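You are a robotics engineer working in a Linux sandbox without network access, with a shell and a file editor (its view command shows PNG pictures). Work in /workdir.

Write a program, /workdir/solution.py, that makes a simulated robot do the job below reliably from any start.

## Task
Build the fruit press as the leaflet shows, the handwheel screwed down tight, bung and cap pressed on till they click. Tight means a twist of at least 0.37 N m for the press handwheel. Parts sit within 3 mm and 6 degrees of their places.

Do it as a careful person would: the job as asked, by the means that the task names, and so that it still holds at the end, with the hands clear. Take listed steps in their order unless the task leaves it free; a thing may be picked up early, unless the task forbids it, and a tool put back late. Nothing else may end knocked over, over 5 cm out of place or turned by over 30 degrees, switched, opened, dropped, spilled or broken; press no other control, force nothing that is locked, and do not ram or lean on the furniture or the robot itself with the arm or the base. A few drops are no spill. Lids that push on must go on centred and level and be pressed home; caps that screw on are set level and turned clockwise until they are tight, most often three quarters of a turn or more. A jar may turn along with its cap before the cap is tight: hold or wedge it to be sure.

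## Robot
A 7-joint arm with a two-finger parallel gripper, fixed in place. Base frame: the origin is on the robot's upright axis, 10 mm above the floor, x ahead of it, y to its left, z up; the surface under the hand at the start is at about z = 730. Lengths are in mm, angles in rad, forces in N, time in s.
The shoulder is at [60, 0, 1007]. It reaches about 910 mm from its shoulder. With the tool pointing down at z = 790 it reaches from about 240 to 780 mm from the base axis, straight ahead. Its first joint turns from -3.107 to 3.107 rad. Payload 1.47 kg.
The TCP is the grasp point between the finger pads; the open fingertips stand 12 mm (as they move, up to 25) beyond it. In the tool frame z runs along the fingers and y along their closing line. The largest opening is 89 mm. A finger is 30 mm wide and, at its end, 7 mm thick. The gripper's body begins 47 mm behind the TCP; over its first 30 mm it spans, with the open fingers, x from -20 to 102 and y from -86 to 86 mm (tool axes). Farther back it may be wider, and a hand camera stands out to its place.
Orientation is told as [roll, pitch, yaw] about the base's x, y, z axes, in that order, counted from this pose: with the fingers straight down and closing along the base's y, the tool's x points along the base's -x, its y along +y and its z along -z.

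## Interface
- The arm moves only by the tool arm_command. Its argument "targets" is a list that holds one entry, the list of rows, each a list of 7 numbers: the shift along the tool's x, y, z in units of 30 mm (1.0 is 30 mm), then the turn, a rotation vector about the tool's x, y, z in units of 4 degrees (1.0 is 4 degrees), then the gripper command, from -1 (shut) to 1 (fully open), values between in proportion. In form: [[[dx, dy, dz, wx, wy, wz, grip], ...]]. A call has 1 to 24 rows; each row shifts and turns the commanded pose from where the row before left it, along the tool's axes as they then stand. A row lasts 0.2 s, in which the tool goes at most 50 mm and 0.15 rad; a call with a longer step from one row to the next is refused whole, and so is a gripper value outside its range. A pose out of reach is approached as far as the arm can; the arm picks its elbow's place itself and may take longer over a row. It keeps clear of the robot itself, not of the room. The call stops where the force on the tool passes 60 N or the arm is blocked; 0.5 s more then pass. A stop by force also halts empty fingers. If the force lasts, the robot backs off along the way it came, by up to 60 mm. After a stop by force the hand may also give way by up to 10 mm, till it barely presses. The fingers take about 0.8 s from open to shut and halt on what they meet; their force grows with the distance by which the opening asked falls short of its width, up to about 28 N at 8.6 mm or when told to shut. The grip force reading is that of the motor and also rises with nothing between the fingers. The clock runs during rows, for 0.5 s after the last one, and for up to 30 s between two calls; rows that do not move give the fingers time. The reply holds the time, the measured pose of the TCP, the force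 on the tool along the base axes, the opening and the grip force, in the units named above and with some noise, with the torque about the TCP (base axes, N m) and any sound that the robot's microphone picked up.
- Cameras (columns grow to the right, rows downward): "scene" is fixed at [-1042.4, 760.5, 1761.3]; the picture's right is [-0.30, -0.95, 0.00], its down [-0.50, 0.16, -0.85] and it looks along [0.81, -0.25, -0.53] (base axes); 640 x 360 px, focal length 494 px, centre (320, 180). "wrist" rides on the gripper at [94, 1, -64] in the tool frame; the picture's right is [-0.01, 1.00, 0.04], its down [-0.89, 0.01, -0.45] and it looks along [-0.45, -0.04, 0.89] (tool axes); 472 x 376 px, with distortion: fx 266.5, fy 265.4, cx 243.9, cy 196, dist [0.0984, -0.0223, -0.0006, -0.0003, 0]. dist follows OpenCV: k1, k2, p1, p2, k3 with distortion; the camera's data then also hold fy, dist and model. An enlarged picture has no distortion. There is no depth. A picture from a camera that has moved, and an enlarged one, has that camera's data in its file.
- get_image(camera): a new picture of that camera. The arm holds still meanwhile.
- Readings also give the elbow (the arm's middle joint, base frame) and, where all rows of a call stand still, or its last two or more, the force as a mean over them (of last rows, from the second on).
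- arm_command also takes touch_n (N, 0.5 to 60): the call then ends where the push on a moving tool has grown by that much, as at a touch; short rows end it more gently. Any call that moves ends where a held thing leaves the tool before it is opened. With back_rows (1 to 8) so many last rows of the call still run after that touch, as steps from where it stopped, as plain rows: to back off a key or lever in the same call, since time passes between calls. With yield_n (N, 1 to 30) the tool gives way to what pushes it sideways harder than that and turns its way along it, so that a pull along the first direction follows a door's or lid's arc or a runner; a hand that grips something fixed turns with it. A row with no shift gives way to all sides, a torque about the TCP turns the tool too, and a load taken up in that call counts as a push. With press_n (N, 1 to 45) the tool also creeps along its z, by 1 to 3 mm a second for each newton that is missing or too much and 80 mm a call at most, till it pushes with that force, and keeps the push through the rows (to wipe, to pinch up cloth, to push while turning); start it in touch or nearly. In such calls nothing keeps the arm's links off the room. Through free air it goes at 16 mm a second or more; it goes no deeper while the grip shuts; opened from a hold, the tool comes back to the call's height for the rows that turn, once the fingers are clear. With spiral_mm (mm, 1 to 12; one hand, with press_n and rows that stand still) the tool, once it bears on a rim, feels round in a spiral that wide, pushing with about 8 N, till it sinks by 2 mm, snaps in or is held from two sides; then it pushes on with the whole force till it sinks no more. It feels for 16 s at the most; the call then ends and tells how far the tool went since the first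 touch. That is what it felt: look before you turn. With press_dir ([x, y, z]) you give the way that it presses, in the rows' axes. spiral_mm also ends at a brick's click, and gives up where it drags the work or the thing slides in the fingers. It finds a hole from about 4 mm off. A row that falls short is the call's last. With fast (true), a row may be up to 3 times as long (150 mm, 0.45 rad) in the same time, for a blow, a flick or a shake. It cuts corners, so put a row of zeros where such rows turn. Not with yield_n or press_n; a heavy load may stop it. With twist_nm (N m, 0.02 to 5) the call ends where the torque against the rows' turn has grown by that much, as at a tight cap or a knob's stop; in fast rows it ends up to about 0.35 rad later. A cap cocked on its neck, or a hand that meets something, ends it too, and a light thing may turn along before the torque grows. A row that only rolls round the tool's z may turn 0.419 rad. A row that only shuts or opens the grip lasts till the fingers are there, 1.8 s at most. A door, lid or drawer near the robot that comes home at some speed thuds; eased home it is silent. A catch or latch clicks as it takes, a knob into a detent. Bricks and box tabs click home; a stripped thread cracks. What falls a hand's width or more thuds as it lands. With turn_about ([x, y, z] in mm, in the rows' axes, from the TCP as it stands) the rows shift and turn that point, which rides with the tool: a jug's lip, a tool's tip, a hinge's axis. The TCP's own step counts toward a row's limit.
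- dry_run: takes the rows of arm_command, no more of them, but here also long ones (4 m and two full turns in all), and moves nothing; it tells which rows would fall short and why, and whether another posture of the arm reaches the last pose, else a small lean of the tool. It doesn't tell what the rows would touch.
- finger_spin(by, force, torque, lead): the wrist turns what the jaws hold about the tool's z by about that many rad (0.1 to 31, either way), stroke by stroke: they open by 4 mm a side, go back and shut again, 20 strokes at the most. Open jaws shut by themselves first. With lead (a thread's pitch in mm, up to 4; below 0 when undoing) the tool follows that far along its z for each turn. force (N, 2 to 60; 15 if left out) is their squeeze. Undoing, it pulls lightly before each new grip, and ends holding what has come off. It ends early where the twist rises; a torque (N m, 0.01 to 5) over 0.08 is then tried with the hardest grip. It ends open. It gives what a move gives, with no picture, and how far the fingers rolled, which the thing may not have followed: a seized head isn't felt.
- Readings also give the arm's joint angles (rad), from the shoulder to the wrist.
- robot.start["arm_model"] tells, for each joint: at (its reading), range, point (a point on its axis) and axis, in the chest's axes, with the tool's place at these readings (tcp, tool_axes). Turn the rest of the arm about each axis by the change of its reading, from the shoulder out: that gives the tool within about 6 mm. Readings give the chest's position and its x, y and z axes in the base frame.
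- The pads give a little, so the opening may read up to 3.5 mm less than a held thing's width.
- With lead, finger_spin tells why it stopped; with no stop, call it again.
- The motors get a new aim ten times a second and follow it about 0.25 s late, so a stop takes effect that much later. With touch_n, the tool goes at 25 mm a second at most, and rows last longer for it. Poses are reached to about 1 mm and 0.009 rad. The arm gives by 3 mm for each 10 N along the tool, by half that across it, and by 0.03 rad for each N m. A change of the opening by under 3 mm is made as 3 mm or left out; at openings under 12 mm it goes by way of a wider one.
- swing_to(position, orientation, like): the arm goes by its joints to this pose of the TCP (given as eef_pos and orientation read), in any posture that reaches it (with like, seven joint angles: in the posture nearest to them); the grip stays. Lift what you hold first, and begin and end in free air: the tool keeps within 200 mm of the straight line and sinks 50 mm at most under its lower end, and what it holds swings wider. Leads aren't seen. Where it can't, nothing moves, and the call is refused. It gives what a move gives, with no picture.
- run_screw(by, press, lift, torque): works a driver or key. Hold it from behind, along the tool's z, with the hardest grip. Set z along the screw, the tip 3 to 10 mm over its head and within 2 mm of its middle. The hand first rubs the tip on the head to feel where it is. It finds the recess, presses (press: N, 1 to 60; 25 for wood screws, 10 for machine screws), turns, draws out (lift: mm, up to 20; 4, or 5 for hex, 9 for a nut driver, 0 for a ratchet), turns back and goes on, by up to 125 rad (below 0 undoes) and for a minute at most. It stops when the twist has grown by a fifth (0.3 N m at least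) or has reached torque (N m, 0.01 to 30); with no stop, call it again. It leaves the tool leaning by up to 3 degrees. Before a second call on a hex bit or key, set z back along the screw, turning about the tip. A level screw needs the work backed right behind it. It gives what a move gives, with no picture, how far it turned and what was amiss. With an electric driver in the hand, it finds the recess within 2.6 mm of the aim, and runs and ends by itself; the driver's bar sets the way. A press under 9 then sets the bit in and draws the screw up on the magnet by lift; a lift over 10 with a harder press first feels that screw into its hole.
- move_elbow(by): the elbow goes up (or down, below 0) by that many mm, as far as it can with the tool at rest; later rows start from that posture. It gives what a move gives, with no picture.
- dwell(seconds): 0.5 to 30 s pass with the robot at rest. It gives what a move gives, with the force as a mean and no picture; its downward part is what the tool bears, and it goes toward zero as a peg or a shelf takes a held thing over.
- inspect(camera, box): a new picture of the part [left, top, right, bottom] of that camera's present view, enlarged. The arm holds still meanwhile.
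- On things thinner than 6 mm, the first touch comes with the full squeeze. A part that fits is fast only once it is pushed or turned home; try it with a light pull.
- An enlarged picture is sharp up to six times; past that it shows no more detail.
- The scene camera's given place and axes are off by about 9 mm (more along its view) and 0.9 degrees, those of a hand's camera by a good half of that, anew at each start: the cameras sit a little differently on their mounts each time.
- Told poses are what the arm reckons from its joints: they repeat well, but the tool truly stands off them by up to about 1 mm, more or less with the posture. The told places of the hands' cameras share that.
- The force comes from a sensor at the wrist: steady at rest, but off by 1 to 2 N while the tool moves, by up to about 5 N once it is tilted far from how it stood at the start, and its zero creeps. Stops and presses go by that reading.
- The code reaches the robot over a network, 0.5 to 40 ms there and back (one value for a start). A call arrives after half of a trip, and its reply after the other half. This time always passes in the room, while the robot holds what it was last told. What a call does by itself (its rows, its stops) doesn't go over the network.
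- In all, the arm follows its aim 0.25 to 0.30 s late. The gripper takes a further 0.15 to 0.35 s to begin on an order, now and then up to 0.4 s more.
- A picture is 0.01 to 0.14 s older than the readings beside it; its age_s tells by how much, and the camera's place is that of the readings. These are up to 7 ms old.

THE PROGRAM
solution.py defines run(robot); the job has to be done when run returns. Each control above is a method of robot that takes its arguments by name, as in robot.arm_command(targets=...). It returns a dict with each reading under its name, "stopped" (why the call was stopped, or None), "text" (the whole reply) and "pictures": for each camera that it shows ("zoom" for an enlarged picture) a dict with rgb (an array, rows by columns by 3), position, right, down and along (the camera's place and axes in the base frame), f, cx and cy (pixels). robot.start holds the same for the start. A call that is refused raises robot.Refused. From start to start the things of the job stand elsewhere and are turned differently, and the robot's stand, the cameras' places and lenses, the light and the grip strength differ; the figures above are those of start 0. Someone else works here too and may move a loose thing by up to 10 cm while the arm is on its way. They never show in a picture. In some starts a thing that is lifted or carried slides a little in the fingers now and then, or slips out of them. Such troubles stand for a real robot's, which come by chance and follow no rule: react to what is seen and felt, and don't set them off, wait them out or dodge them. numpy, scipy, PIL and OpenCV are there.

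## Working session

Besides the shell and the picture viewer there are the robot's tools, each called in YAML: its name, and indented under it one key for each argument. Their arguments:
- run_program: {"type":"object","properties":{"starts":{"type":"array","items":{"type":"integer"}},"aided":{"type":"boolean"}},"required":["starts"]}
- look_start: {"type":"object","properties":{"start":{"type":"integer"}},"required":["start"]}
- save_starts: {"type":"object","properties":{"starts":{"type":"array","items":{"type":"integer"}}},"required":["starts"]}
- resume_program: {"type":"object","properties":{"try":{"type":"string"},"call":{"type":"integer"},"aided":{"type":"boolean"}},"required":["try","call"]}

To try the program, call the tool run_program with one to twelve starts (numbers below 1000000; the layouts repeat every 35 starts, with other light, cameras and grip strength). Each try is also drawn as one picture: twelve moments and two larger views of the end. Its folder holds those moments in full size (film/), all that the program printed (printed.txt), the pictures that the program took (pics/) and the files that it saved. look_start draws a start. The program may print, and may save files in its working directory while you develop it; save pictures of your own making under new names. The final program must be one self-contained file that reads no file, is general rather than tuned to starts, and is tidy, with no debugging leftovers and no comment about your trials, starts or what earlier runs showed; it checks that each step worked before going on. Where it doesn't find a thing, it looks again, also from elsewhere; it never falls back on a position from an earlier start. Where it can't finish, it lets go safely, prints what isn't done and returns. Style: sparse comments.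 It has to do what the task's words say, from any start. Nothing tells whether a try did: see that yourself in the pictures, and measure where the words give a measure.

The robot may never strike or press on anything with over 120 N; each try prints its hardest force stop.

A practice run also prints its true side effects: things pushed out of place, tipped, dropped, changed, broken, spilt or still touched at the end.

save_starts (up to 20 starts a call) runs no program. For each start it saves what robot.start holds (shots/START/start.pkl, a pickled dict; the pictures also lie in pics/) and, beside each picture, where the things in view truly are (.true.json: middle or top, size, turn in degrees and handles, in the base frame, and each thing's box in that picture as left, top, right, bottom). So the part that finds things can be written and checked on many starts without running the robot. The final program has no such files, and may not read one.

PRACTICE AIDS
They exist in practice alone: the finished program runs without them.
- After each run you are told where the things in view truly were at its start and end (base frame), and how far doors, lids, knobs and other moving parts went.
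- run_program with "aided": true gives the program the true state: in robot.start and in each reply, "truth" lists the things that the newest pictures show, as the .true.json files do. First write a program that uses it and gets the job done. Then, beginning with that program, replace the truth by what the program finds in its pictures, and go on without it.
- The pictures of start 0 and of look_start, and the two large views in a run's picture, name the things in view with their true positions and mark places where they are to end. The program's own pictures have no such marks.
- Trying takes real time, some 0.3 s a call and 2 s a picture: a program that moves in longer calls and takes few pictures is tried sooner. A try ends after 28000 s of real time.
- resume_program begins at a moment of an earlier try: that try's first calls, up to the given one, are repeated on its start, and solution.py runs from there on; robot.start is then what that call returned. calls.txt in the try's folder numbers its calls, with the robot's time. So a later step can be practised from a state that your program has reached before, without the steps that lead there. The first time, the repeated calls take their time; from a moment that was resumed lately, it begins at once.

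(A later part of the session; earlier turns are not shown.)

run_program:
  starts: [46,48,50,51,53,54,55,56,57,58,59,60]

```text
start 46: the program ran to its end; ended at 1405 s after 955 calls; force stops 0; side effects: none; picture: runs/056_start46/film.png
truly, at the start (base frame, mm): oak stave middle [538.0, -46.0, 796.0], turned 119.0 degrees; oak stave middle [503.0, -66.0, 796.0], turned 119.0 degrees; oak stave middle [469.0, -85.0, 796.0], turned 119.0 degrees; oak stave middle [435.0, -104.0, 796.0], turned 119.0 degrees; oak stave middle [401.0, -124.0, 796.0], turned 119.0 degrees; oak stave middle [567.0, -99.0, 796.0], turned 119.0 degrees; oak stave middle [533.0, -118.0, 796.0], turned 119.0 degrees; oak stave middle [499.0, -137.0, 796.0], turned 119.0 degrees; oak stave middle [464.0, -157.0, 796.0], turned 119.0 degrees; oak stave middle [430.0, -176.0, 796.0], turned 119.0 degrees; basket hoop middle [27.0, -413.0, 758.0], turned -60.0 degrees; drain grid middle [-10.0, -537.0, 756.0], turned 22.0 degrees; pressing plate middle [229.0, -608.0, 776.0], turned -71.0 degrees; pressing block middle [309.0, -523.0, 758.0], turned -146.0 degrees; pressing block middle [83.0, -582.0, 758.0], turned -38.0 degrees; thrust ring middle [185.0, -247.0, 752.0], turned 143.0 degrees
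truly, at the end (base frame, mm): oak stave middle [386.0, -283.0, 822.0], turned 146.0 degrees; oak stave middle [408.0, -341.0, 822.0], turned 75.0 degrees; oak stave middle [359.0, -380.0, 822.0], turned -177.0 degrees; oak stave middle [306.0, -347.0, 822.0], turned 111.0 degrees; oak stave middle [305.0, -314.0, 822.0], turned -105.0 degrees; oak stave middle [406.0, -308.0, 822.0], turned 111.0 degrees; oak stave middle [390.0, -369.0, 822.0], turned -141.0 degrees; oak stave middle [327.0, -372.0, 822.0], turned 146.0 degrees; oak stave middle [323.0, -286.0, 822.0], turned -142.0 degrees; oak stave middle [354.0, -274.0, 822.0], turned -177.0 degrees; basket hoop middle [357.0, -327.0, 857.0], turned 0.0 degrees; pressing plate middle [357.0, -327.0, 823.0], turned -35.0 degrees; pressing block middle [356.0, -327.0, 861.0], turned 81.0 degrees; pressing block middle [357.0, -327.0, 879.0], turned 9.0 degrees; thrust ring middle [356.0, -327.0, 892.0], turned 148.0 degrees; press handwheel middle [356.0, -327.0, 904.0], turned 133.0 degrees

start 48: the program ran to its end; ended at 1101 s after 732 calls; force stops 0; side effects: none; picture: runs/056_start48/film.png
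truly, at the start (base frame, mm): oak stave middle [378.0, 535.0, 787.0], turned -173.0 degrees; oak stave middle [383.0, 496.0, 787.0], turned -173.0 degrees; oak stave middle [387.0, 456.0, 787.0], turned -173.0 degrees; oak stave middle [392.0, 417.0, 787.0], turned -173.0 degrees; oak stave middle [396.0, 378.0, 787.0], turned -173.0 degrees; oak stave middle [438.0, 542.0, 787.0], turned -173.0 degrees; oak stave middle [442.0, 503.0, 787.0], turned -173.0 degrees; oak stave middle [447.0, 463.0, 787.0], turned -173.0 degrees; oak stave middle [451.0, 424.0, 787.0], turned -173.0 degrees; oak stave middle [456.0, 385.0, 787.0], turned -173.0 degrees; basket hoop middle [413.0, -104.0, 749.0], turned -37.0 degrees; drain grid middle [448.0, -242.0, 747.0], turned -27.0 degrees; pressing plate middle [624.0, 16.0, 768.0], turned -157.0 degrees; pressing block middle [547.0, -350.0, 749.0], turned 138.0 degrees; pressing block middle [308.0, 572.0, 749.0], turned -45.0 degrees; thrust ring middle [340.0, 163.0, 743.0], turned 10.0 degrees
truly, at the end (base frame, mm): oak stave middle [511.0, 199.0, 814.0], turned -111.0 degrees; oak stave middle [564.0, 233.0, 814.0], turned 175.0 degrees; oak stave middle [613.0, 194.0, 814.0], turned -75.0 degrees; oak stave middle [589.0, 135.0, 814.0], turned -148.0 degrees; oak stave middle [527.0, 139.0, 814.0], turned 141.0 degrees; oak stave middle [532.0, 225.0, 814.0], turned -148.0 degrees; oak stave middle [595.0, 222.0, 814.0], turned 141.0 degrees; oak stave middle [611.0, 161.0, 814.0], turned -110.0 degrees; oak stave middle [557.0, 127.0, 814.0], turned 177.0 degrees; oak stave middle [509.0, 166.0, 814.0], turned -75.0 degrees; basket hoop middle [561.0, 180.0, 849.0], turned -20.0 degrees; pressing plate middle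 [561.0, 180.0, 815.0], turned -144.0 degrees; pressing block middle [561.0, 179.0, 852.0], turned -177.0 degrees; pressing block middle [561.0, 181.0, 871.0], turned -78.0 degrees; thrust ring middle [561.0, 180.0, 884.0], turned -10.0 degrees; press handwheel middle [561.0, 180.0, 896.0], turned -18.0 degrees

start 50: the program ran to its end; ended at 1183 s after 796 calls; force stops 0; side effects: none; picture: runs/056_start50/film.png
truly, at the start (base frame, mm): oak stave middle [701.0, 178.0, 793.0], turned 142.0 degrees; oak stave middle [676.0, 146.0, 793.0], turned 142.0 degrees; oak stave middle [651.0, 115.0, 793.0], turned 142.0 degrees; oak stave middle [626.0, 83.0, 793.0], turned 142.0 degrees; oak stave middle [601.0, 51.0, 793.0], turned 142.0 degrees; oak stave middle [749.0, 140.0, 793.0], turned 142.0 degrees; oak stave middle [724.0, 108.0, 793.0], turned 142.0 degrees; oak stave middle [699.0, 77.0, 793.0], turned 142.0 degrees; oak stave middle [674.0, 45.0, 793.0], turned 142.0 degrees; oak stave middle [649.0, 14.0, 793.0], turned 142.0 degrees; basket hoop middle [383.0, -341.0, 754.0], turned 118.0 degrees; drain grid middle [252.0, -516.0, 751.0], turned 66.0 degrees; pressing plate middle [541.0, -390.0, 773.0], turned 71.0 degrees; pressing block middle [597.0, -493.0, 753.0], turned 129.0 degrees; pressing block middle [535.0, -547.0, 753.0], turned -151.0 degrees; thrust ring middle [502.0, -70.0, 748.0], turned 94.0 degrees
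truly, at the end (base frame, mm): oak stave middle [615.0, -146.0, 819.0], turned 153.0 degrees; oak stave middle [645.0, -204.0, 819.0], turned 81.0 degrees; oak stave middle [600.0, -249.0, 819.0], turned -172.0 degrees; oak stave middle [542.0, -220.0, 819.0], turned 117.0 degrees; oak stave middle [552.0, -157.0, 819.0], turned -134.0 degrees; oak stave middle [639.0, -170.0, 819.0], turned 117.0 degrees; oak stave middle [629.0, -234.0, 819.0], turned -135.0 degrees; oak stave middle [566.0, -244.0, 819.0], turned 152.0 degrees; oak stave middle [536.0, -186.0, 819.0], turned 81.0 degrees; oak stave middle [582.0, -141.0, 819.0], turned -170.0 degrees; basket hoop middle [591.0, -196.0, 855.0], turned 141.0 degrees; pressing plate middle [592.0, -196.0, 820.0], turned 95.0 degrees; pressing block middle [591.0, -196.0, 859.0], turned 168.0 degrees; pressing block middle [591.0, -195.0, 878.0], turned -123.0 degrees; thrust ring middle [591.0, -195.0, 891.0], turned 89.0 degrees; press handwheel middle [591.0, -195.0, 903.0], turned 168.0 degrees

start 51: the program ran to its end; ended at 1722 s after 1193 calls; force stops 0; side effects: none; picture: runs/056_start51/film.png
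truly, at the start (base frame, mm): oak stave middle [527.0, 333.0, 786.0], turned 164.0 degrees; oak stave middle [516.0, 293.0, 786.0], turned 164.0 degrees; oak stave middle [504.0, 253.0, 786.0], turned 164.0 degrees; oak stave middle [493.0, 213.0, 786.0], turned 164.0 degrees; oak stave middle [481.0, 172.0, 786.0], turned 164.0 degrees; oak stave middle [589.0, 315.0, 786.0], turned 164.0 degrees; oak stave middle [577.0, 275.0, 786.0], turned 164.0 degrees; oak stave middle [565.0, 235.0, 786.0], turned 164.0 degrees; oak stave middle [554.0, 195.0, 786.0], turned 164.0 degrees; oak stave middle [542.0, 155.0, 786.0], turned 164.0 degrees; basket hoop middle [418.0, -333.0, 746.0], turned 112.0 degrees; drain grid middle [612.0, -482.0, 743.0], turned 104.0 degrees; pressing plate middle [649.0, -276.0, 765.0], turned 80.0 degrees; pressing block middle [701.0, -400.0, 745.0], turned -78.0 degrees; pressing block middle [855.0, -339.0, 745.0], turned -141.0 degrees; thrust ring middle [394.0, -139.0, 739.0], turned -127.0 degrees
truly, at the end (base frame, mm): oak stave middle [522.0, 21.0, 814.0], turned -161.0 degrees; oak stave middle [585.0, 1.0, 814.0], turned 127.0 degrees; oak stave middle [585.0, -66.0, 814.0], turned -125.0 degrees; oak stave middle [523.0, -88.0, 814.0], turned 163.0 degrees; oak stave middle [484.0, -33.0, 814.0], turned 91.0 degrees; oak stave middle [556.0, 22.0, 814.0], turned 164.0 degrees; oak stave middle [596.0, -32.0, 814.0], turned 91.0 degrees; oak stave middle [557.0, -87.0, 814.0], turned -163.0 degrees; oak stave middle [494.0, -66.0, 814.0], turned 126.0 degrees; oak stave middle [493.0, 1.0, 814.0], turned -125.0 degrees; basket hoop middle [539.0, -33.0, 851.0], turned 146.0 degrees; pressing plate middle [540.0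, -33.0, 815.0], turned -132.0 degrees; pressing block middle [540.0, -34.0, 855.0], turned -41.0 degrees; pressing block middle [540.0, -32.0, 875.0], turned 152.0 degrees; thrust ring middle [540.0, -34.0, 889.0], turned -104.0 degrees; press handwheel middle [540.0, -33.0, 902.0], turned -3.0 degrees

start 53: the program ran to its end; ended at 1220 s after 841 calls; force stops 0; side effects: none; picture: runs/056_start53/film.png
truly, at the start (base frame, mm): oak stave middle [318.0, 517.0, 786.0], turned 171.0 degrees; oak stave middle [311.0, 477.0, 786.0], turned 171.0 degrees; oak stave middle [305.0, 438.0, 786.0], turned 171.0 degrees; oak stave middle [298.0, 398.0, 786.0], turned 169.0 degrees; oak stave middle [292.0, 359.0, 786.0], turned 171.0 degrees; oak stave middle [378.0, 507.0, 786.0], turned 171.0 degrees; oak stave middle [372.0, 468.0, 786.0], turned 171.0 degrees; oak stave middle [365.0, 428.0, 786.0], turned 171.0 degrees; oak stave middle [358.0, 388.0, 786.0], turned 171.0 degrees; oak stave middle [352.0, 349.0, 786.0], turned 171.0 degrees; basket hoop middle [465.0, -142.0, 747.0], turned -173.0 degrees; drain grid middle [530.0, -317.0, 745.0], turned 108.0 degrees; pressing plate middle [630.0, -106.0, 766.0], turned 161.0 degrees; pressing block middle [399.0, -397.0, 747.0], turned -70.0 degrees; pressing block middle [357.0, -314.0, 747.0], turned -90.0 degrees; thrust ring middle [417.0, 304.0, 741.0], turned -13.0 degrees
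truly, at the end (base frame, mm): oak stave middle [482.0, 205.0, 812.0], turned -143.0 degrees; oak stave middle [514.0, 217.0, 812.0], turned -178.0 degrees; oak stave middle [566.0, 180.0, 812.0], turned -72.0 degrees; oak stave middle [548.0, 119.0, 812.0], turned -143.0 degrees; oak stave middle [484.0, 118.0, 812.0], turned 146.0 degrees; oak stave middle [546.0, 208.0, 812.0], turned 145.0 degrees; oak stave middle [567.0, 147.0, 812.0], turned -106.0 degrees; oak stave middle [516.0, 108.0, 812.0], turned -178.0 degrees; oak stave middle [464.0, 144.0, 812.0], turned -71.0 degrees; oak stave middle [463.0, 178.0, 812.0], turned -104.0 degrees; basket hoop middle [515.0, 163.0, 848.0], turned -131.0 degrees; pressing plate middle [516.0, 163.0, 813.0], turned -174.0 degrees; pressing block middle [515.0, 162.0, 870.0], turned 155.0 degrees; pressing block middle [516.0, 163.0, 851.0], turned -34.0 degrees; thrust ring middle [515.0, 163.0, 884.0], turned -10.0 degrees; press handwheel middle [515.0, 163.0, 896.0], turned -77.0 degrees

start 54: the program ran to its end; ended at 1406 s after 944 calls; force stops 0; side effects: none; picture: runs/056_start54/film.png
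truly, at the start (base frame, mm): oak stave middle [157.0, 507.0, 789.0], turned -132.0 degrees; oak stave middle [189.0, 478.0, 789.0], turned -132.0 degrees; oak stave middle [221.0, 450.0, 789.0], turned -132.0 degrees; oak stave middle [253.0, 421.0, 789.0], turned -132.0 degrees; oak stave middle [285.0, 393.0, 789.0], turned -128.0 degrees; oak stave middle [200.0, 555.0, 789.0], turned -132.0 degrees; oak stave middle [232.0, 527.0, 789.0], turned -132.0 degrees; oak stave middle [264.0, 498.0, 789.0], turned -132.0 degrees; oak stave middle [296.0, 470.0, 789.0], turned -132.0 degrees; oak stave middle [328.0, 442.0, 789.0], turned -132.0 degrees; basket hoop middle [501.0, 16.0, 748.0], turned 16.0 degrees; drain grid middle [846.0, 168.0, 745.0], turned -45.0 degrees; pressing plate middle [692.0, 139.0, 768.0], turned -136.0 degrees; pressing block middle [658.0, -71.0, 747.0], turned -77.0 degrees; pressing block middle [609.0, -132.0, 747.0], turned -90.0 degrees; thrust ring middle [526.0, 189.0, 741.0], turned 142.0 degrees
truly, at the end (base frame, mm): oak stave middle [419.0, 365.0, 818.0], turned -128.0 degrees; oak stave middle [484.0, 385.0, 818.0], turned 161.0 degrees; oak stave middle [524.0, 329.0, 818.0], turned -91.0 degrees; oak stave middle [482.0, 275.0, 818.0], turned -163.0 degrees; oak stave middle [418.0, 297.0, 818.0], turned -56.0 degrees; oak stave middle [448.0, 386.0, 818.0], turned -163.0 degrees; oak stave middle [513.0, 363.0, 818.0], turned -55.0 degrees; oak stave middle [511.0, 295.0, 818.0], turned -127.0 degrees; oak stave middle [446.0, 276.0, 818.0], turned 161.0 degrees; oak stave middle [407.0, 331.0, 818.0], turned -92.0 degrees; basket hoop middle [465.0, 329.0, 856.0], turned 50.0 degrees; pressing plate middle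 [465.0, 331.0, 819.0], turned -106.0 degrees; pressing block middle [465.0, 331.0, 859.0], turned 177.0 degrees; pressing block middle [466.0, 331.0, 880.0], turned 104.0 degrees; thrust ring middle [465.0, 330.0, 894.0], turned -129.0 degrees; press handwheel middle [465.0, 330.0, 907.0], turned 145.0 degrees

start 55: the program ran to its end; ended at 1237 s after 837 calls; force stops 0; side effects: none; picture: runs/056_start55/film.png
truly, at the start (base frame, mm): oak stave middle [146.0, 725.0, 797.0], turned -150.0 degrees; oak stave middle [166.0, 690.0, 797.0], turned -150.0 degrees; oak stave middle [186.0, 656.0, 797.0], turned -150.0 degrees; oak stave middle [206.0, 622.0, 797.0], turned -150.0 degrees; oak stave middle [226.0, 587.0, 797.0], turned -150.0 degrees; oak stave middle [198.0, 755.0, 797.0], turned -150.0 degrees; oak stave middle [218.0, 721.0, 797.0], turned -150.0 degrees; oak stave middle [238.0, 687.0, 797.0], turned -150.0 degrees; oak stave middle [258.0, 652.0, 797.0], turned -150.0 degrees; oak stave middle [278.0, 618.0, 797.0], turned -150.0 degrees; basket hoop middle [433.0, 154.0, 758.0], turned 22.0 degrees; drain grid middle [535.0, 11.0, 756.0], turned -13.0 degrees; pressing plate middle [596.0, 294.0, 777.0], turned -8.0 degrees; pressing block middle [597.0, -77.0, 758.0], turned -61.0 degrees; pressing block middle [769.0, 362.0, 758.0], turned -123.0 degrees; thrust ring middle [466.0, 292.0, 752.0], turned 55.0 degrees
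truly, at the end (base frame, mm): oak stave middle [345.0, 449.0, 823.0], turned -40.0 degrees; oak stave middle [329.0, 511.0, 823.0], turned -112.0 degrees; oak stave middle [384.0, 545.0, 823.0], turned 175.0 degrees; oak stave middle [432.0, 504.0, 823.0], turned -76.0 degrees; oak stave middle [408.0, 445.0, 823.0], turned -148.0 degrees; oak stave middle [328.0, 479.0, 823.0], turned -76.0 degrees; oak stave middle [351.0, 537.0, 823.0], turned -149.0 degrees; oak stave middle [415.0, 532.0, 823.0], turned -40.0 degrees; oak stave middle [430.0, 470.0, 823.0], turned -112.0 degrees; oak stave middle [375.0, 437.0, 823.0], turned 175.0 degrees; basket hoop middle [380.0, 491.0, 859.0], turned 58.0 degrees; pressing plate middle [380.0, 491.0, 824.0], turned 166.0 degrees; pressing block middle [379.0, 491.0, 862.0], turned 30.0 degrees; pressing block middle [380.0, 490.0, 881.0], turned -66.0 degrees; thrust ring middle [379.0, 492.0, 894.0], turned 76.0 degrees; press handwheel middle [380.0, 491.0, 907.0], turned -121.0 degrees

start 56: the program ran to its end; ended at 1403 s after 952 calls; force stops 0; side effects: none; picture: runs/056_start56/film.png
truly, at the start (base frame, mm): oak stave middle [378.0, 468.0, 787.0], turned -178.0 degrees; oak stave middle [379.0, 428.0, 787.0], turned -178.0 degrees; oak stave middle [380.0, 389.0, 787.0], turned -178.0 degrees; oak stave middle [381.0, 349.0, 787.0], turned -178.0 degrees; oak stave middle [383.0, 309.0, 787.0], turned -178.0 degrees; oak stave middle [438.0, 469.0, 787.0], turned -178.0 degrees; oak stave middle [439.0, 430.0, 787.0], turned -178.0 degrees; oak stave middle [441.0, 390.0, 787.0], turned 5.0 degrees; oak stave middle [442.0, 351.0, 787.0], turned -178.0 degrees; oak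 stave middle [443.0, 311.0, 787.0], turned 3.0 degrees; basket hoop middle [493.0, -123.0, 748.0], turned -92.0 degrees; drain grid middle [698.0, -236.0, 746.0], turned -100.0 degrees; pressing plate middle [631.0, -49.0, 767.0], turned 2.0 degrees; pressing block middle [374.0, 583.0, 748.0], turned -130.0 degrees; pressing block middle [817.0, 67.0, 748.0], turned -140.0 degrees; thrust ring middle [413.0, 71.0, 742.0], turned -47.0 degrees
truly, at the end (base frame, mm): oak stave middle [475.0, 186.0, 813.0], turned -113.0 degrees; oak stave middle [529.0, 217.0, 813.0], turned 176.0 degrees; oak stave middle [577.0, 176.0, 813.0], turned -76.0 degrees; oak stave middle [552.0, 118.0, 813.0], turned -148.0 degrees; oak stave middle [489.0, 124.0, 813.0], turned 139.0 degrees; oak stave middle [497.0, 211.0, 813.0], turned -150.0 degrees; oak stave middle [560.0, 204.0, 813.0], turned 139.0 degrees; oak stave middle [574.0, 143.0, 813.0], turned 66.0 degrees; oak stave middle [519.0, 110.0, 813.0], turned 174.0 degrees; oak stave middle [472.0, 153.0, 813.0], turned 102.0 degrees; basket hoop middle [525.0, 165.0, 848.0], turned -59.0 degrees; pressing plate middle [525.0, 165.0, 814.0], turned -131.0 degrees; pressing block middle [525.0, 165.0, 852.0], turned -179.0 degrees; pressing block middle [524.0, 164.0, 870.0], turned 96.0 degrees; thrust ring middle [525.0, 164.0, 883.0], turned 78.0 degrees; press handwheel middle [524.0, 164.0, 896.0], turned -69.0 degrees

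start 57: the program ran to its end; ended at 1067 s after 725 calls; force stops 0; side effects: none; picture: runs/056_start57/film.png
truly, at the start (base frame, mm): oak stave middle [492.0, 551.0, 794.0], turned 165.0 degrees; oak stave middle [481.0, 510.0, 794.0], turned 165.0 degrees; oak stave middle [470.0, 470.0, 794.0], turned 165.0 degrees; oak stave middle [459.0, 430.0, 794.0], turned 165.0 degrees; oak stave middle [449.0, 390.0, 794.0], turned 165.0 degrees; oak stave middle [553.0, 534.0, 794.0], turned 165.0 degrees; oak stave middle [542.0, 494.0, 794.0], turned 165.0 degrees; oak stave middle [531.0, 454.0, 794.0], turned 165.0 degrees; oak stave middle [521.0, 414.0, 794.0], turned 165.0 degrees; oak stave middle [510.0, 373.0, 794.0], turned 165.0 degrees; basket hoop middle [524.0, -138.0, 754.0], turned -66.0 degrees; drain grid middle [721.0, -209.0, 751.0], turned 56.0 degrees; pressing plate middle [652.0, -66.0, 773.0], turned -107.0 degrees; pressing block middle [508.0, -364.0, 753.0], turned -108.0 degrees; pressing block middle [630.0, 420.0, 753.0], turned -35.0 degrees; thrust ring middle [487.0, 315.0, 747.0], turned -106.0 degrees
truly, at the end (base frame, mm): oak stave middle [529.0, 161.0, 822.0], turned -104.0 degrees; oak stave middle [581.0, 204.0, 822.0], turned -176.0 degrees; oak stave middle [636.0, 170.0, 822.0], turned 113.0 degrees; oak stave middle [621.0, 105.0, 822.0], turned -140.0 degrees; oak stave middle [589.0, 92.0, 822.0], turned -175.0 degrees; oak stave middle [549.0, 191.0, 822.0], turned -139.0 degrees; oak stave middle [615.0, 196.0, 822.0], turned 149.0 degrees; oak stave middle [640.0, 134.0, 822.0], turned -104.0 degrees; oak stave middle [555.0, 100.0, 822.0], turned 148.0 degrees; oak stave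 middle [532.0, 127.0, 822.0], turned 113.0 degrees; basket hoop middle [584.0, 147.0, 859.0], turned -25.0 degrees; pressing plate middle [585.0, 148.0, 823.0], turned -76.0 degrees; pressing block middle [585.0, 147.0, 862.0], turned 93.0 degrees; pressing block middle [585.0, 147.0, 882.0], turned 77.0 degrees; thrust ring middle [585.0, 149.0, 896.0], turned -138.0 degrees; press handwheel middle [585.0, 148.0, 909.0], turned 107.0 degrees

start 58: the program ran to its end; ended at 1295 s after 892 calls; force stops 0; side effects: none; picture: runs/056_start58/film.png
truly, at the start (base frame, mm): oak stave middle [91.0, 475.0, 780.0], turned -133.0 degrees; oak stave middle [120.0, 448.0, 780.0], turned -133.0 degrees; oak stave middle [148.0, 422.0, 780.0], turned -133.0 degrees; oak stave middle [177.0, 395.0, 780.0], turned -133.0 degrees; oak stave middle [205.0, 369.0, 780.0], turned -133.0 degrees; oak stave middle [131.0, 518.0, 780.0], turned -135.0 degrees; oak stave middle [160.0, 492.0, 780.0], turned -133.0 degrees; oak stave middle [189.0, 465.0, 780.0], turned -133.0 degrees; oak stave middle [217.0, 439.0, 780.0], turned -133.0 degrees; oak stave middle [246.0, 412.0, 780.0], turned -133.0 degrees; basket hoop middle [505.0, 144.0, 742.0], turned 178.0 degrees; drain grid middle [575.0, 9.0, 740.0], turned -51.0 degrees; pressing plate middle [578.0, 339.0, 761.0], turned -168.0 degrees; pressing block middle [768.0, 306.0, 742.0], turned -123.0 degrees; pressing block middle [37.0, 643.0, 742.0], turned -22.0 degrees; thrust ring middle [324.0, 273.0, 737.0], turned 79.0 degrees
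truly, at the end (base frame, mm): oak stave middle [368.0, 393.0, 806.0], turned -48.0 degrees; oak stave middle [362.0, 455.0, 806.0], turned -121.0 degrees; oak stave middle [386.0, 477.0, 806.0], turned -156.0 degrees; oak stave middle [447.0, 463.0, 806.0], turned -48.0 degrees; oak stave middle [454.0, 401.0, 806.0], turned -120.0 degrees; oak stave middle [355.0, 422.0, 806.0], turned -83.0 degrees; oak stave middle [419.0, 481.0, 806.0], turned 168.0 degrees; oak stave middle [461.0, 434.0, 806.0], turned -84.0 degrees; oak stave middle [429.0, 380.0, 806.0], turned -155.0 degrees; oak stave middle [397.0, 376.0, 806.0], turned 167.0 degrees; basket hoop middle [407.0, 428.0, 841.0], turned -136.0 degrees; pressing plate middle [408.0, 429.0, 807.0], turned -151.0 degrees; pressing block middle [407.0, 429.0, 863.0], turned -120.0 degrees; pressing block middle [409.0, 428.0, 844.0], turned -60.0 degrees; thrust ring middle [408.0, 429.0, 876.0], turned -46.0 degrees; press handwheel middle [408.0, 428.0, 888.0], turned -68.0 degrees

start 59: the program ran to its end; ended at 1374 s after 952 calls; force stops 0; side effects: none; picture: runs/056_start59/film.png
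truly, at the start (base frame, mm): oak stave middle [677.0, -393.0, 800.0], turned 93.0 degrees; oak stave middle [634.0, -395.0, 800.0], turned 93.0 degrees; oak stave middle [592.0, -397.0, 800.0], turned 93.0 degrees; oak stave middle [549.0, -399.0, 800.0], turned 93.0 degrees; oak stave middle [506.0, -401.0, 800.0], turned 93.0 degrees; oak stave middle [680.0, -458.0, 800.0], turned 93.0 degrees; oak stave middle [637.0, -460.0, 800.0], turned -89.0 degrees; oak stave middle [595.0, -462.0, 800.0], turned 93.0 degrees; oak stave middle [552.0, -464.0, 800.0], turned 93.0 degrees; oak stave middle [509.0, -466.0, 800.0], turned 93.0 degrees; basket hoop middle [89.0, -449.0, 758.0], turned -179.0 degrees; drain grid middle [-140.0, -479.0, 756.0], turned 39.0 degrees; pressing plate middle [181.0, -630.0, 778.0], turned 168.0 degrees; pressing block middle [-131.0, -698.0, 758.0], turned 164.0 degrees; pressing block middle [-63.0, -424.0, 758.0], turned 138.0 degrees; thrust ring middle [263.0, -373.0, 752.0], turned -177.0 degrees
truly, at the end (base frame, mm): oak stave middle [377.0, -471.0, 828.0], turned 132.0 degrees; oak stave middle [383.0, -539.0, 828.0], turned 60.0 degrees; oak stave middle [320.0, -566.0, 828.0], turned 168.0 degrees; oak stave middle [274.0, -515.0, 828.0], turned 95.0 degrees; oak stave middle [309.0, -456.0, 828.0], turned -156.0 degrees; oak stave middle [391.0, -504.0, 828.0], turned 96.0 degrees; oak stave middle [355.0, -563.0, 828.0], turned 24.0 degrees; oak stave middle [289.0, -549.0, 828.0], turned 131.0 degrees; oak stave middle [283.0, -481.0, 828.0], turned 60.0 degrees; oak stave middle [345.0, -452.0, 828.0], turned 168.0 degrees; basket hoop middle [333.0, -510.0, 866.0], turned -156.0 degrees; pressing plate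 middle [332.0, -509.0, 829.0], turned -174.0 degrees; pressing block middle [332.0, -510.0, 870.0], turned -29.0 degrees; pressing block middle [332.0, -509.0, 890.0], turned -25.0 degrees; thrust ring middle [294.0, -433.0, 794.0], turned -58.0 degrees; press handwheel middle [67.0, -664.0, 757.0], turned 81.0 degrees

start 60: the program ran to its end; ended at 1916 s after 1324 calls; force stops 0; side effects: none; picture: runs/056_start60/film.png
truly, at the start (base frame, mm): oak stave middle [42.0, 682.0, 798.0], turned -133.0 degrees; oak stave middle [72.0, 655.0, 798.0], turned -133.0 degrees; oak stave middle [102.0, 627.0, 798.0], turned 44.0 degrees; oak stave middle [132.0, 600.0, 798.0], turned -133.0 degrees; oak stave middle [161.0, 572.0, 798.0], turned -133.0 degrees; oak stave middle [84.0, 728.0, 798.0], turned -133.0 degrees; oak stave middle [114.0, 700.0, 798.0], turned -133.0 degrees; oak stave middle [143.0, 673.0, 798.0], turned -133.0 degrees; oak stave middle [173.0, 645.0, 798.0], turned -133.0 degrees; oak stave middle [203.0, 618.0, 798.0], turned -133.0 degrees; basket hoop middle [503.0, 210.0, 759.0], turned -1.0 degrees; drain grid middle [556.0, -53.0, 756.0], turned -76.0 degrees; pressing plate middle [685.0, 277.0, 778.0], turned -44.0 degrees; pressing block middle [381.0, 572.0, 758.0], turned -54.0 degrees; pressing block middle [294.0, 505.0, 758.0], turned -56.0 degrees; thrust ring middle [627.0, 131.0, 753.0], turned -86.0 degrees
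truly, at the end (base frame, mm): oak stave middle [352.0, 415.0, 825.0], turned -141.0 degrees; oak stave middle [416.0, 418.0, 825.0], turned 145.0 degrees; oak stave middle [439.0, 357.0, 825.0], turned 76.0 degrees; oak stave middle [387.0, 316.0, 825.0], turned -178.0 degrees; oak stave middle [334.0, 352.0, 825.0], turned -70.0 degrees; oak stave middle [332.0, 386.0, 825.0], turned 75.0 degrees; oak stave middle [383.0, 426.0, 825.0], turned -177.0 degrees; oak stave middle [437.0, 391.0, 825.0], turned 110.0 degrees; oak stave middle [420.0, 328.0, 825.0], turned -140.0 degrees; oak stave middle [355.0, 326.0, 825.0], turned 145.0 degrees; basket hoop middle [386.0, 372.0, 861.0], turned 19.0 degrees; pressing plate middle [386.0, 372.0, 826.0], turned -159.0 degrees; pressing block middle [386.0, 371.0, 884.0], turned 72.0 degrees; pressing block middle [385.0, 372.0, 865.0], turned -64.0 degrees; thrust ring middle [386.0, 372.0, 897.0], turned -63.0 degrees; press handwheel middle [385.0, 372.0, 910.0], turned 154.0 degrees
```

```bash
cd /workdir; ls runs | tail -15; for r in runs/056_start*; do echo == $r; grep -h "^[a-z ]*: \|Stopped\|STOPPED\|heard\|unwind\|tight" $r/printed.txt | grep -v "^eef_pos\|^orientation\|^ft_force\|^moment\|^width\|^grasp_force\|^elbow\|^joint" | cut -c1-160 | tail -12; done
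```

```text
055_start35
055_start37
055_start41
056_start46
056_start48
056_start50
056_start51
056_start53
056_start54
056_start55
056_start56
056_start57
056_start58
056_start59
056_start60
== runs/056_start46
   top 79.5 15 [-0.   0.5 -2.9] 20 [-0.1  0.9 -4.2] 25 [-0.4  0.5 -4.8] 30 [-0.8  0.7 -5.3]    heard snap 183.0
   STOPPED 492.5 stopped in row 6: the held thing left the tool; the commanded pose is now the measured one [ 472.9 -170.4  923.7] ['engage', 'line_up', 'go', '
stave: it slipped out of the fingers
   unwind [ 0. -0.  0.  0. -0.  0.  0.]
   STOPPED 997.4 stopped in row 3: the held thing left the tool; the commanded pose is now the measured one [ 186.5 -245.9  797.3] ['line_up', 'go', 'rise', 'fo
thrust ring: it slipped out of the fingers
thrust ring: the fingers did not close on the thrust ring
   STOPPED 1325.2 stopped in row 15: the torque grew by the amount asked; the commanded pose is now the meas [ 356.  -327.5  922.7] ['fit_part', 'screw_wheel', 
0.39/0.0/11N/-0.1 0.62/0.0/9N/-0.1 0.60/0.0/9N/-0.3 tight 1329.0
   heard snap 1375.7
== runs/056_start48
   top 80.5 15 [-0.9  0.  -3.3] 20 [-1.3 -0.7 -4.5] 25 [-1.5 -0.9 -5. ] 30 [-1.2 -0.6 -5.4] 35 [-1.5 -0.7 -5.9]    heard snap 202.5
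   STOPPED 1034.5 stopped in row 23: the torque grew by the amount asked; the commanded pose is now the meas [561.  181.3 913.1] ['fit_part', 'screw_wheel', 'sc
0.33/0.0/12N/-0.1 0.52/0.0/10N/-0.1 0.67/0.0/12N/-0.2 tight 1038.1
   top 197.1 15 [-0.1 -0.3 -2.8] 20 [-0.3 -0.3 -2.9] 25 [-0.5 -0.2 -2.9] 30 [-0.7 -0.  -3.1]    heard snap 1083.0
== runs/056_start50
   top 80.6 15 [-0.9 -0.6 -2.6] 20 [-1.2 -0.5 -3.7] 25 [-1.4 -0.6 -4.2] 30 [-1.8 -0.4 -4.8]    heard snap 207.7
   STOPPED 878.7 stopped in row 5: the held thing left the tool; the commanded pose is now the measured one [ 485.5 -451.4  844.2] ['set_on', 'line_up', 'go', '
handwheel: it slipped out of the fingers
   STOPPED 1121.0 stopped in row 20: the torque grew by the amount asked; the commanded pose is now the meas [ 590.4 -195.8  921.2] ['fit_part', 'screw_wheel', 
0.27/0.0/8N/-0.1 0.57/0.0/8N/-0.3 0.64/0.4/6N/-0.4 tight 1124.7
   top 198.1 15 [ 0.3 -0.3 -3.9]    heard snap 1166.5
== runs/056_start51
   STOPPED 352.4 stopped in row 13: the held thing left the tool; the commanded pose is now the measured on [ 522.3  -32.5 1034.7] ['engage', 'line_up', 'go', '
stave: it slipped out of the fingers
stave: the fingers met something beside the stave
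stave: the fingers met something beside the stave
   STOPPED 556.8 stopped in row 1: the held thing left the tool; the commanded pose is now the measured one [621.3  20.2 819.4] ['fetch', 'rearrange', 'move', '
stave: the fingers did not close on the stave
stave: the fingers met something beside the stave
   STOPPED 1324.1 stopped in row 5: the held thing left the tool; the commanded pose is now the measured one [ 675.5 -274.8  838.5] ['engage', 'line_up', 'go', 
block: it slipped out of the fingers
   STOPPED 1648.6 stopped in row 17: the torque grew by the amount asked; the commanded pose is now the meas [540.2 -32.4 918.4] ['fit_part', 'screw_wheel', 'sc
0.33/0.0/9N/-0.1 0.64/0.0/9N/-0.1 0.44/0.0/11N/-0.2 0.70/0.5/9N/-0.3 tight 1652.9
   top 197.7 15 [ 0.1 -0.1 -2.7] 20 [ 0.   0.1 -2.8] 25 [-0.1  0.1 -2.9] 30 [-0.2  0.1 -3. ]    heard snap 1706.3
== runs/056_start53
   top 80.9 15 [-1.   0.1 -3.4] 20 [-1.5  0.  -4.5] 25 [-1.6 -0.1 -5.1] 30 [-1.8  0.  -5.6]    heard snap 229.5
block: the fingers did not close on the block
   STOPPED 1157.2 stopped in row 15: the torque grew by the amount asked; the commanded pose is now the meas [515.  162.2 913. ] ['fit_part', 'screw_wheel', 'sc
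0.35/0.0/10N/-0.1 0.59/0.0/8N/-0.2 0.52/0.0/9N/-0.2 tight 1160.8
   top 197.9 15 [ 0.3 -0.3 -2. ]    heard snap 1201.4
== runs/056_start54
   top 76.7 15 [-0.6  0.4 -2. ]    heard snap 215.8
thrust ring: the thrust ring does not go down
   STOPPED 1338.2 stopped in row 16: the torque grew by the amount asked; the commanded pose is now the meas [464.9 330.7 923.1] ['fit_part', 'screw_wheel', 'sc
0.40/0.0/8N/-0.1 0.56/0.0/13N/-0.3 0.70/0.0/12N/-0.5 tight 1341.8
   top 196.9 15 [-0.1 -0.8 -3. ] 20 [-0.3 -0.8 -3.1] 25 [-0.3 -0.9 -3.2] 30 [-0.4 -1.1 -3.3]    heard snap 1388.1
== runs/056_start55
   heard snap 219.3
   STOPPED 245.6 stopped in row 4: the held thing left the tool; the commanded pose is now the measured one [546.8  97.6 830.6] ['engage', 'line_up', 'go', 'fol
drain grid: it slipped out of the fingers
   STOPPED 1167.2 stopped in row 23: the torque grew by the amount asked; the commanded pose is now the meas [379.5 491.3 923.7] ['fit_part', 'screw_wheel', 'sc
0.38/0.0/11N/0.0 0.57/0.0/10N/-0.1 0.66/0.0/10N/-0.2 tight 1170.9
   heard snap 1204.0
== runs/056_start56
bung: the fingers did not close on the bung
   top 77.5 15 [ 0.2 -0.1 -1.9] 20 [ 0.1 -0.4 -2.6]    heard snap 429.2
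   STOPPED 1341.0 stopped in row 16: the torque grew by the amount asked; the commanded pose is now the meas [525.5 164.5 912.8] ['fit_part', 'screw_wheel', 'sc
0.36/0.0/10N/0.0 0.55/0.0/9N/-0.1 0.55/0.0/9N/-0.1 tight 1344.6
   top 197.1 15 [-0.1  0.3 -2.8]    heard snap 1386.5
== runs/056_start57
   top 80.4 15 [-0.6  0.2 -3.1] 20 [-1.   0.3 -4.3] 25 [-1.4  0.7 -4.9] 30 [-1.7  0.4 -5.4]    heard snap 202.8
   STOPPED 1006.0 stopped in row 21: the torque grew by the amount asked; the commanded pose is now the meas [585.2 148.2 926.8] ['fit_part', 'screw_wheel', 'sc
0.36/0.0/11N/0.0 0.50/0.3/8N/-0.1 0.62/0.3/12N/-0.2 0.57/0.3/10N/-0.3 tight 1010.4
   heard snap 1036.1
== runs/056_start58
bung: the bung does not show where it was
   top 76.4 15 [-0.3  0.3 -1. ]    heard snap 327.1
hoop: the hoop does not show where it was
   STOPPED 997.1 stopped in row 1: the held thing left the tool; the commanded pose is now the measured one [328.2 280.2 815.6] ['engage', 'line_up', 'go', 'fol
thrust ring: it slipped out of the fingers
   STOPPED 1226.9 stopped in row 24: the torque grew by the amount asked; the commanded pose is now the meas [408.1 428.5 905.3] ['fit_part', 'screw_wheel', 'sc
0.34/0.0/9N/-0.1 0.57/0.0/9N/-0.2 0.57/0.0/10N/-0.2 tight 1230.6
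   heard snap 1264.0
== runs/056_start59
   STOPPED 843.2 stopped in row 5: the held thing left the tool; the commanded pose is now the measured one [ 285.6 -418.8 1018.2] ['engage', 'line_up', 'go', '
   heard thud 843.2
thrust ring: it slipped out of the fingers
thrust ring: the hand cannot get at the thrust ring
thrust ring: the hand cannot get at the thrust ring
thrust ring: the hand cannot get at the thrust ring
thrust ring: the hand cannot get at the thrust ring
thrust ring: the hand cannot get at the thrust ring
thrust ring: the hand cannot get at the thrust ring
thrust ring: the hand cannot get at the thrust ring
thrust ring: the hand cannot get at the thrust ring
Stopped: the hand cannot get at the thrust ring. Not fitted: thrust ring, handwheel, cap.
== runs/056_start60
   heard thud 289.1
stave: it slipped out of the fingers
   unwind [ 0. -0.  0.  0. -0.  0.  0.]
stave: the arm cannot unwind
   unwind [ 0. -0.  0.  0. -0.  0.  0.]
   STOPPED 641.5 stopped in row 9: the held thing left the tool; the commanded pose is now the measured one [328.3 539.1 927.2] ['engage', 'line_up', 'go', 'fol
stave: it slipped out of the fingers
   STOPPED 896.0 stopped in row 6: the held thing left the tool; the commanded pose is now the measured one [205.3 613.5 904.8] ['engage', 'line_up', 'go', 'fol
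stave: it slipped out of the fingers
   STOPPED 1844.4 stopped in row 3: the torque grew by the amount asked; the commanded pose is now the measu [385.5 371.6 926.4] ['fit_part', 'screw_wheel', 'sc
0.36/0.0/9N/0.0 0.46/0.6/10N/-0.1 0.45/0.6/8N/-0.2 0.39/0.6/10N/-0.3 0.55/0.6/9N/-0.4 0.63/0.6/10N/-0.4 tight 1850.2
   top 197.9 15 [0.  0.1 0.8] 20 [-0.2  0.   0.6]    heard snap 1899.2
```

```bash
cd /workdir; wc -l dev/src/*.py
```

```text
   165 dev/src/a_geom.py
   137 dev/src/b_arm.py
   163 dev/src/c_view.py
   212 dev/src/d_solids.py
   135 dev/src/e_find.py
   101 dev/src/ef_clues.py
   143 dev/src/f_bench.py
   184 dev/src/g_mover.py
   382 dev/src/h_handler.py
   416 dev/src/i_steps.py
    16 dev/src/z_dbg.py
  2054 total
```

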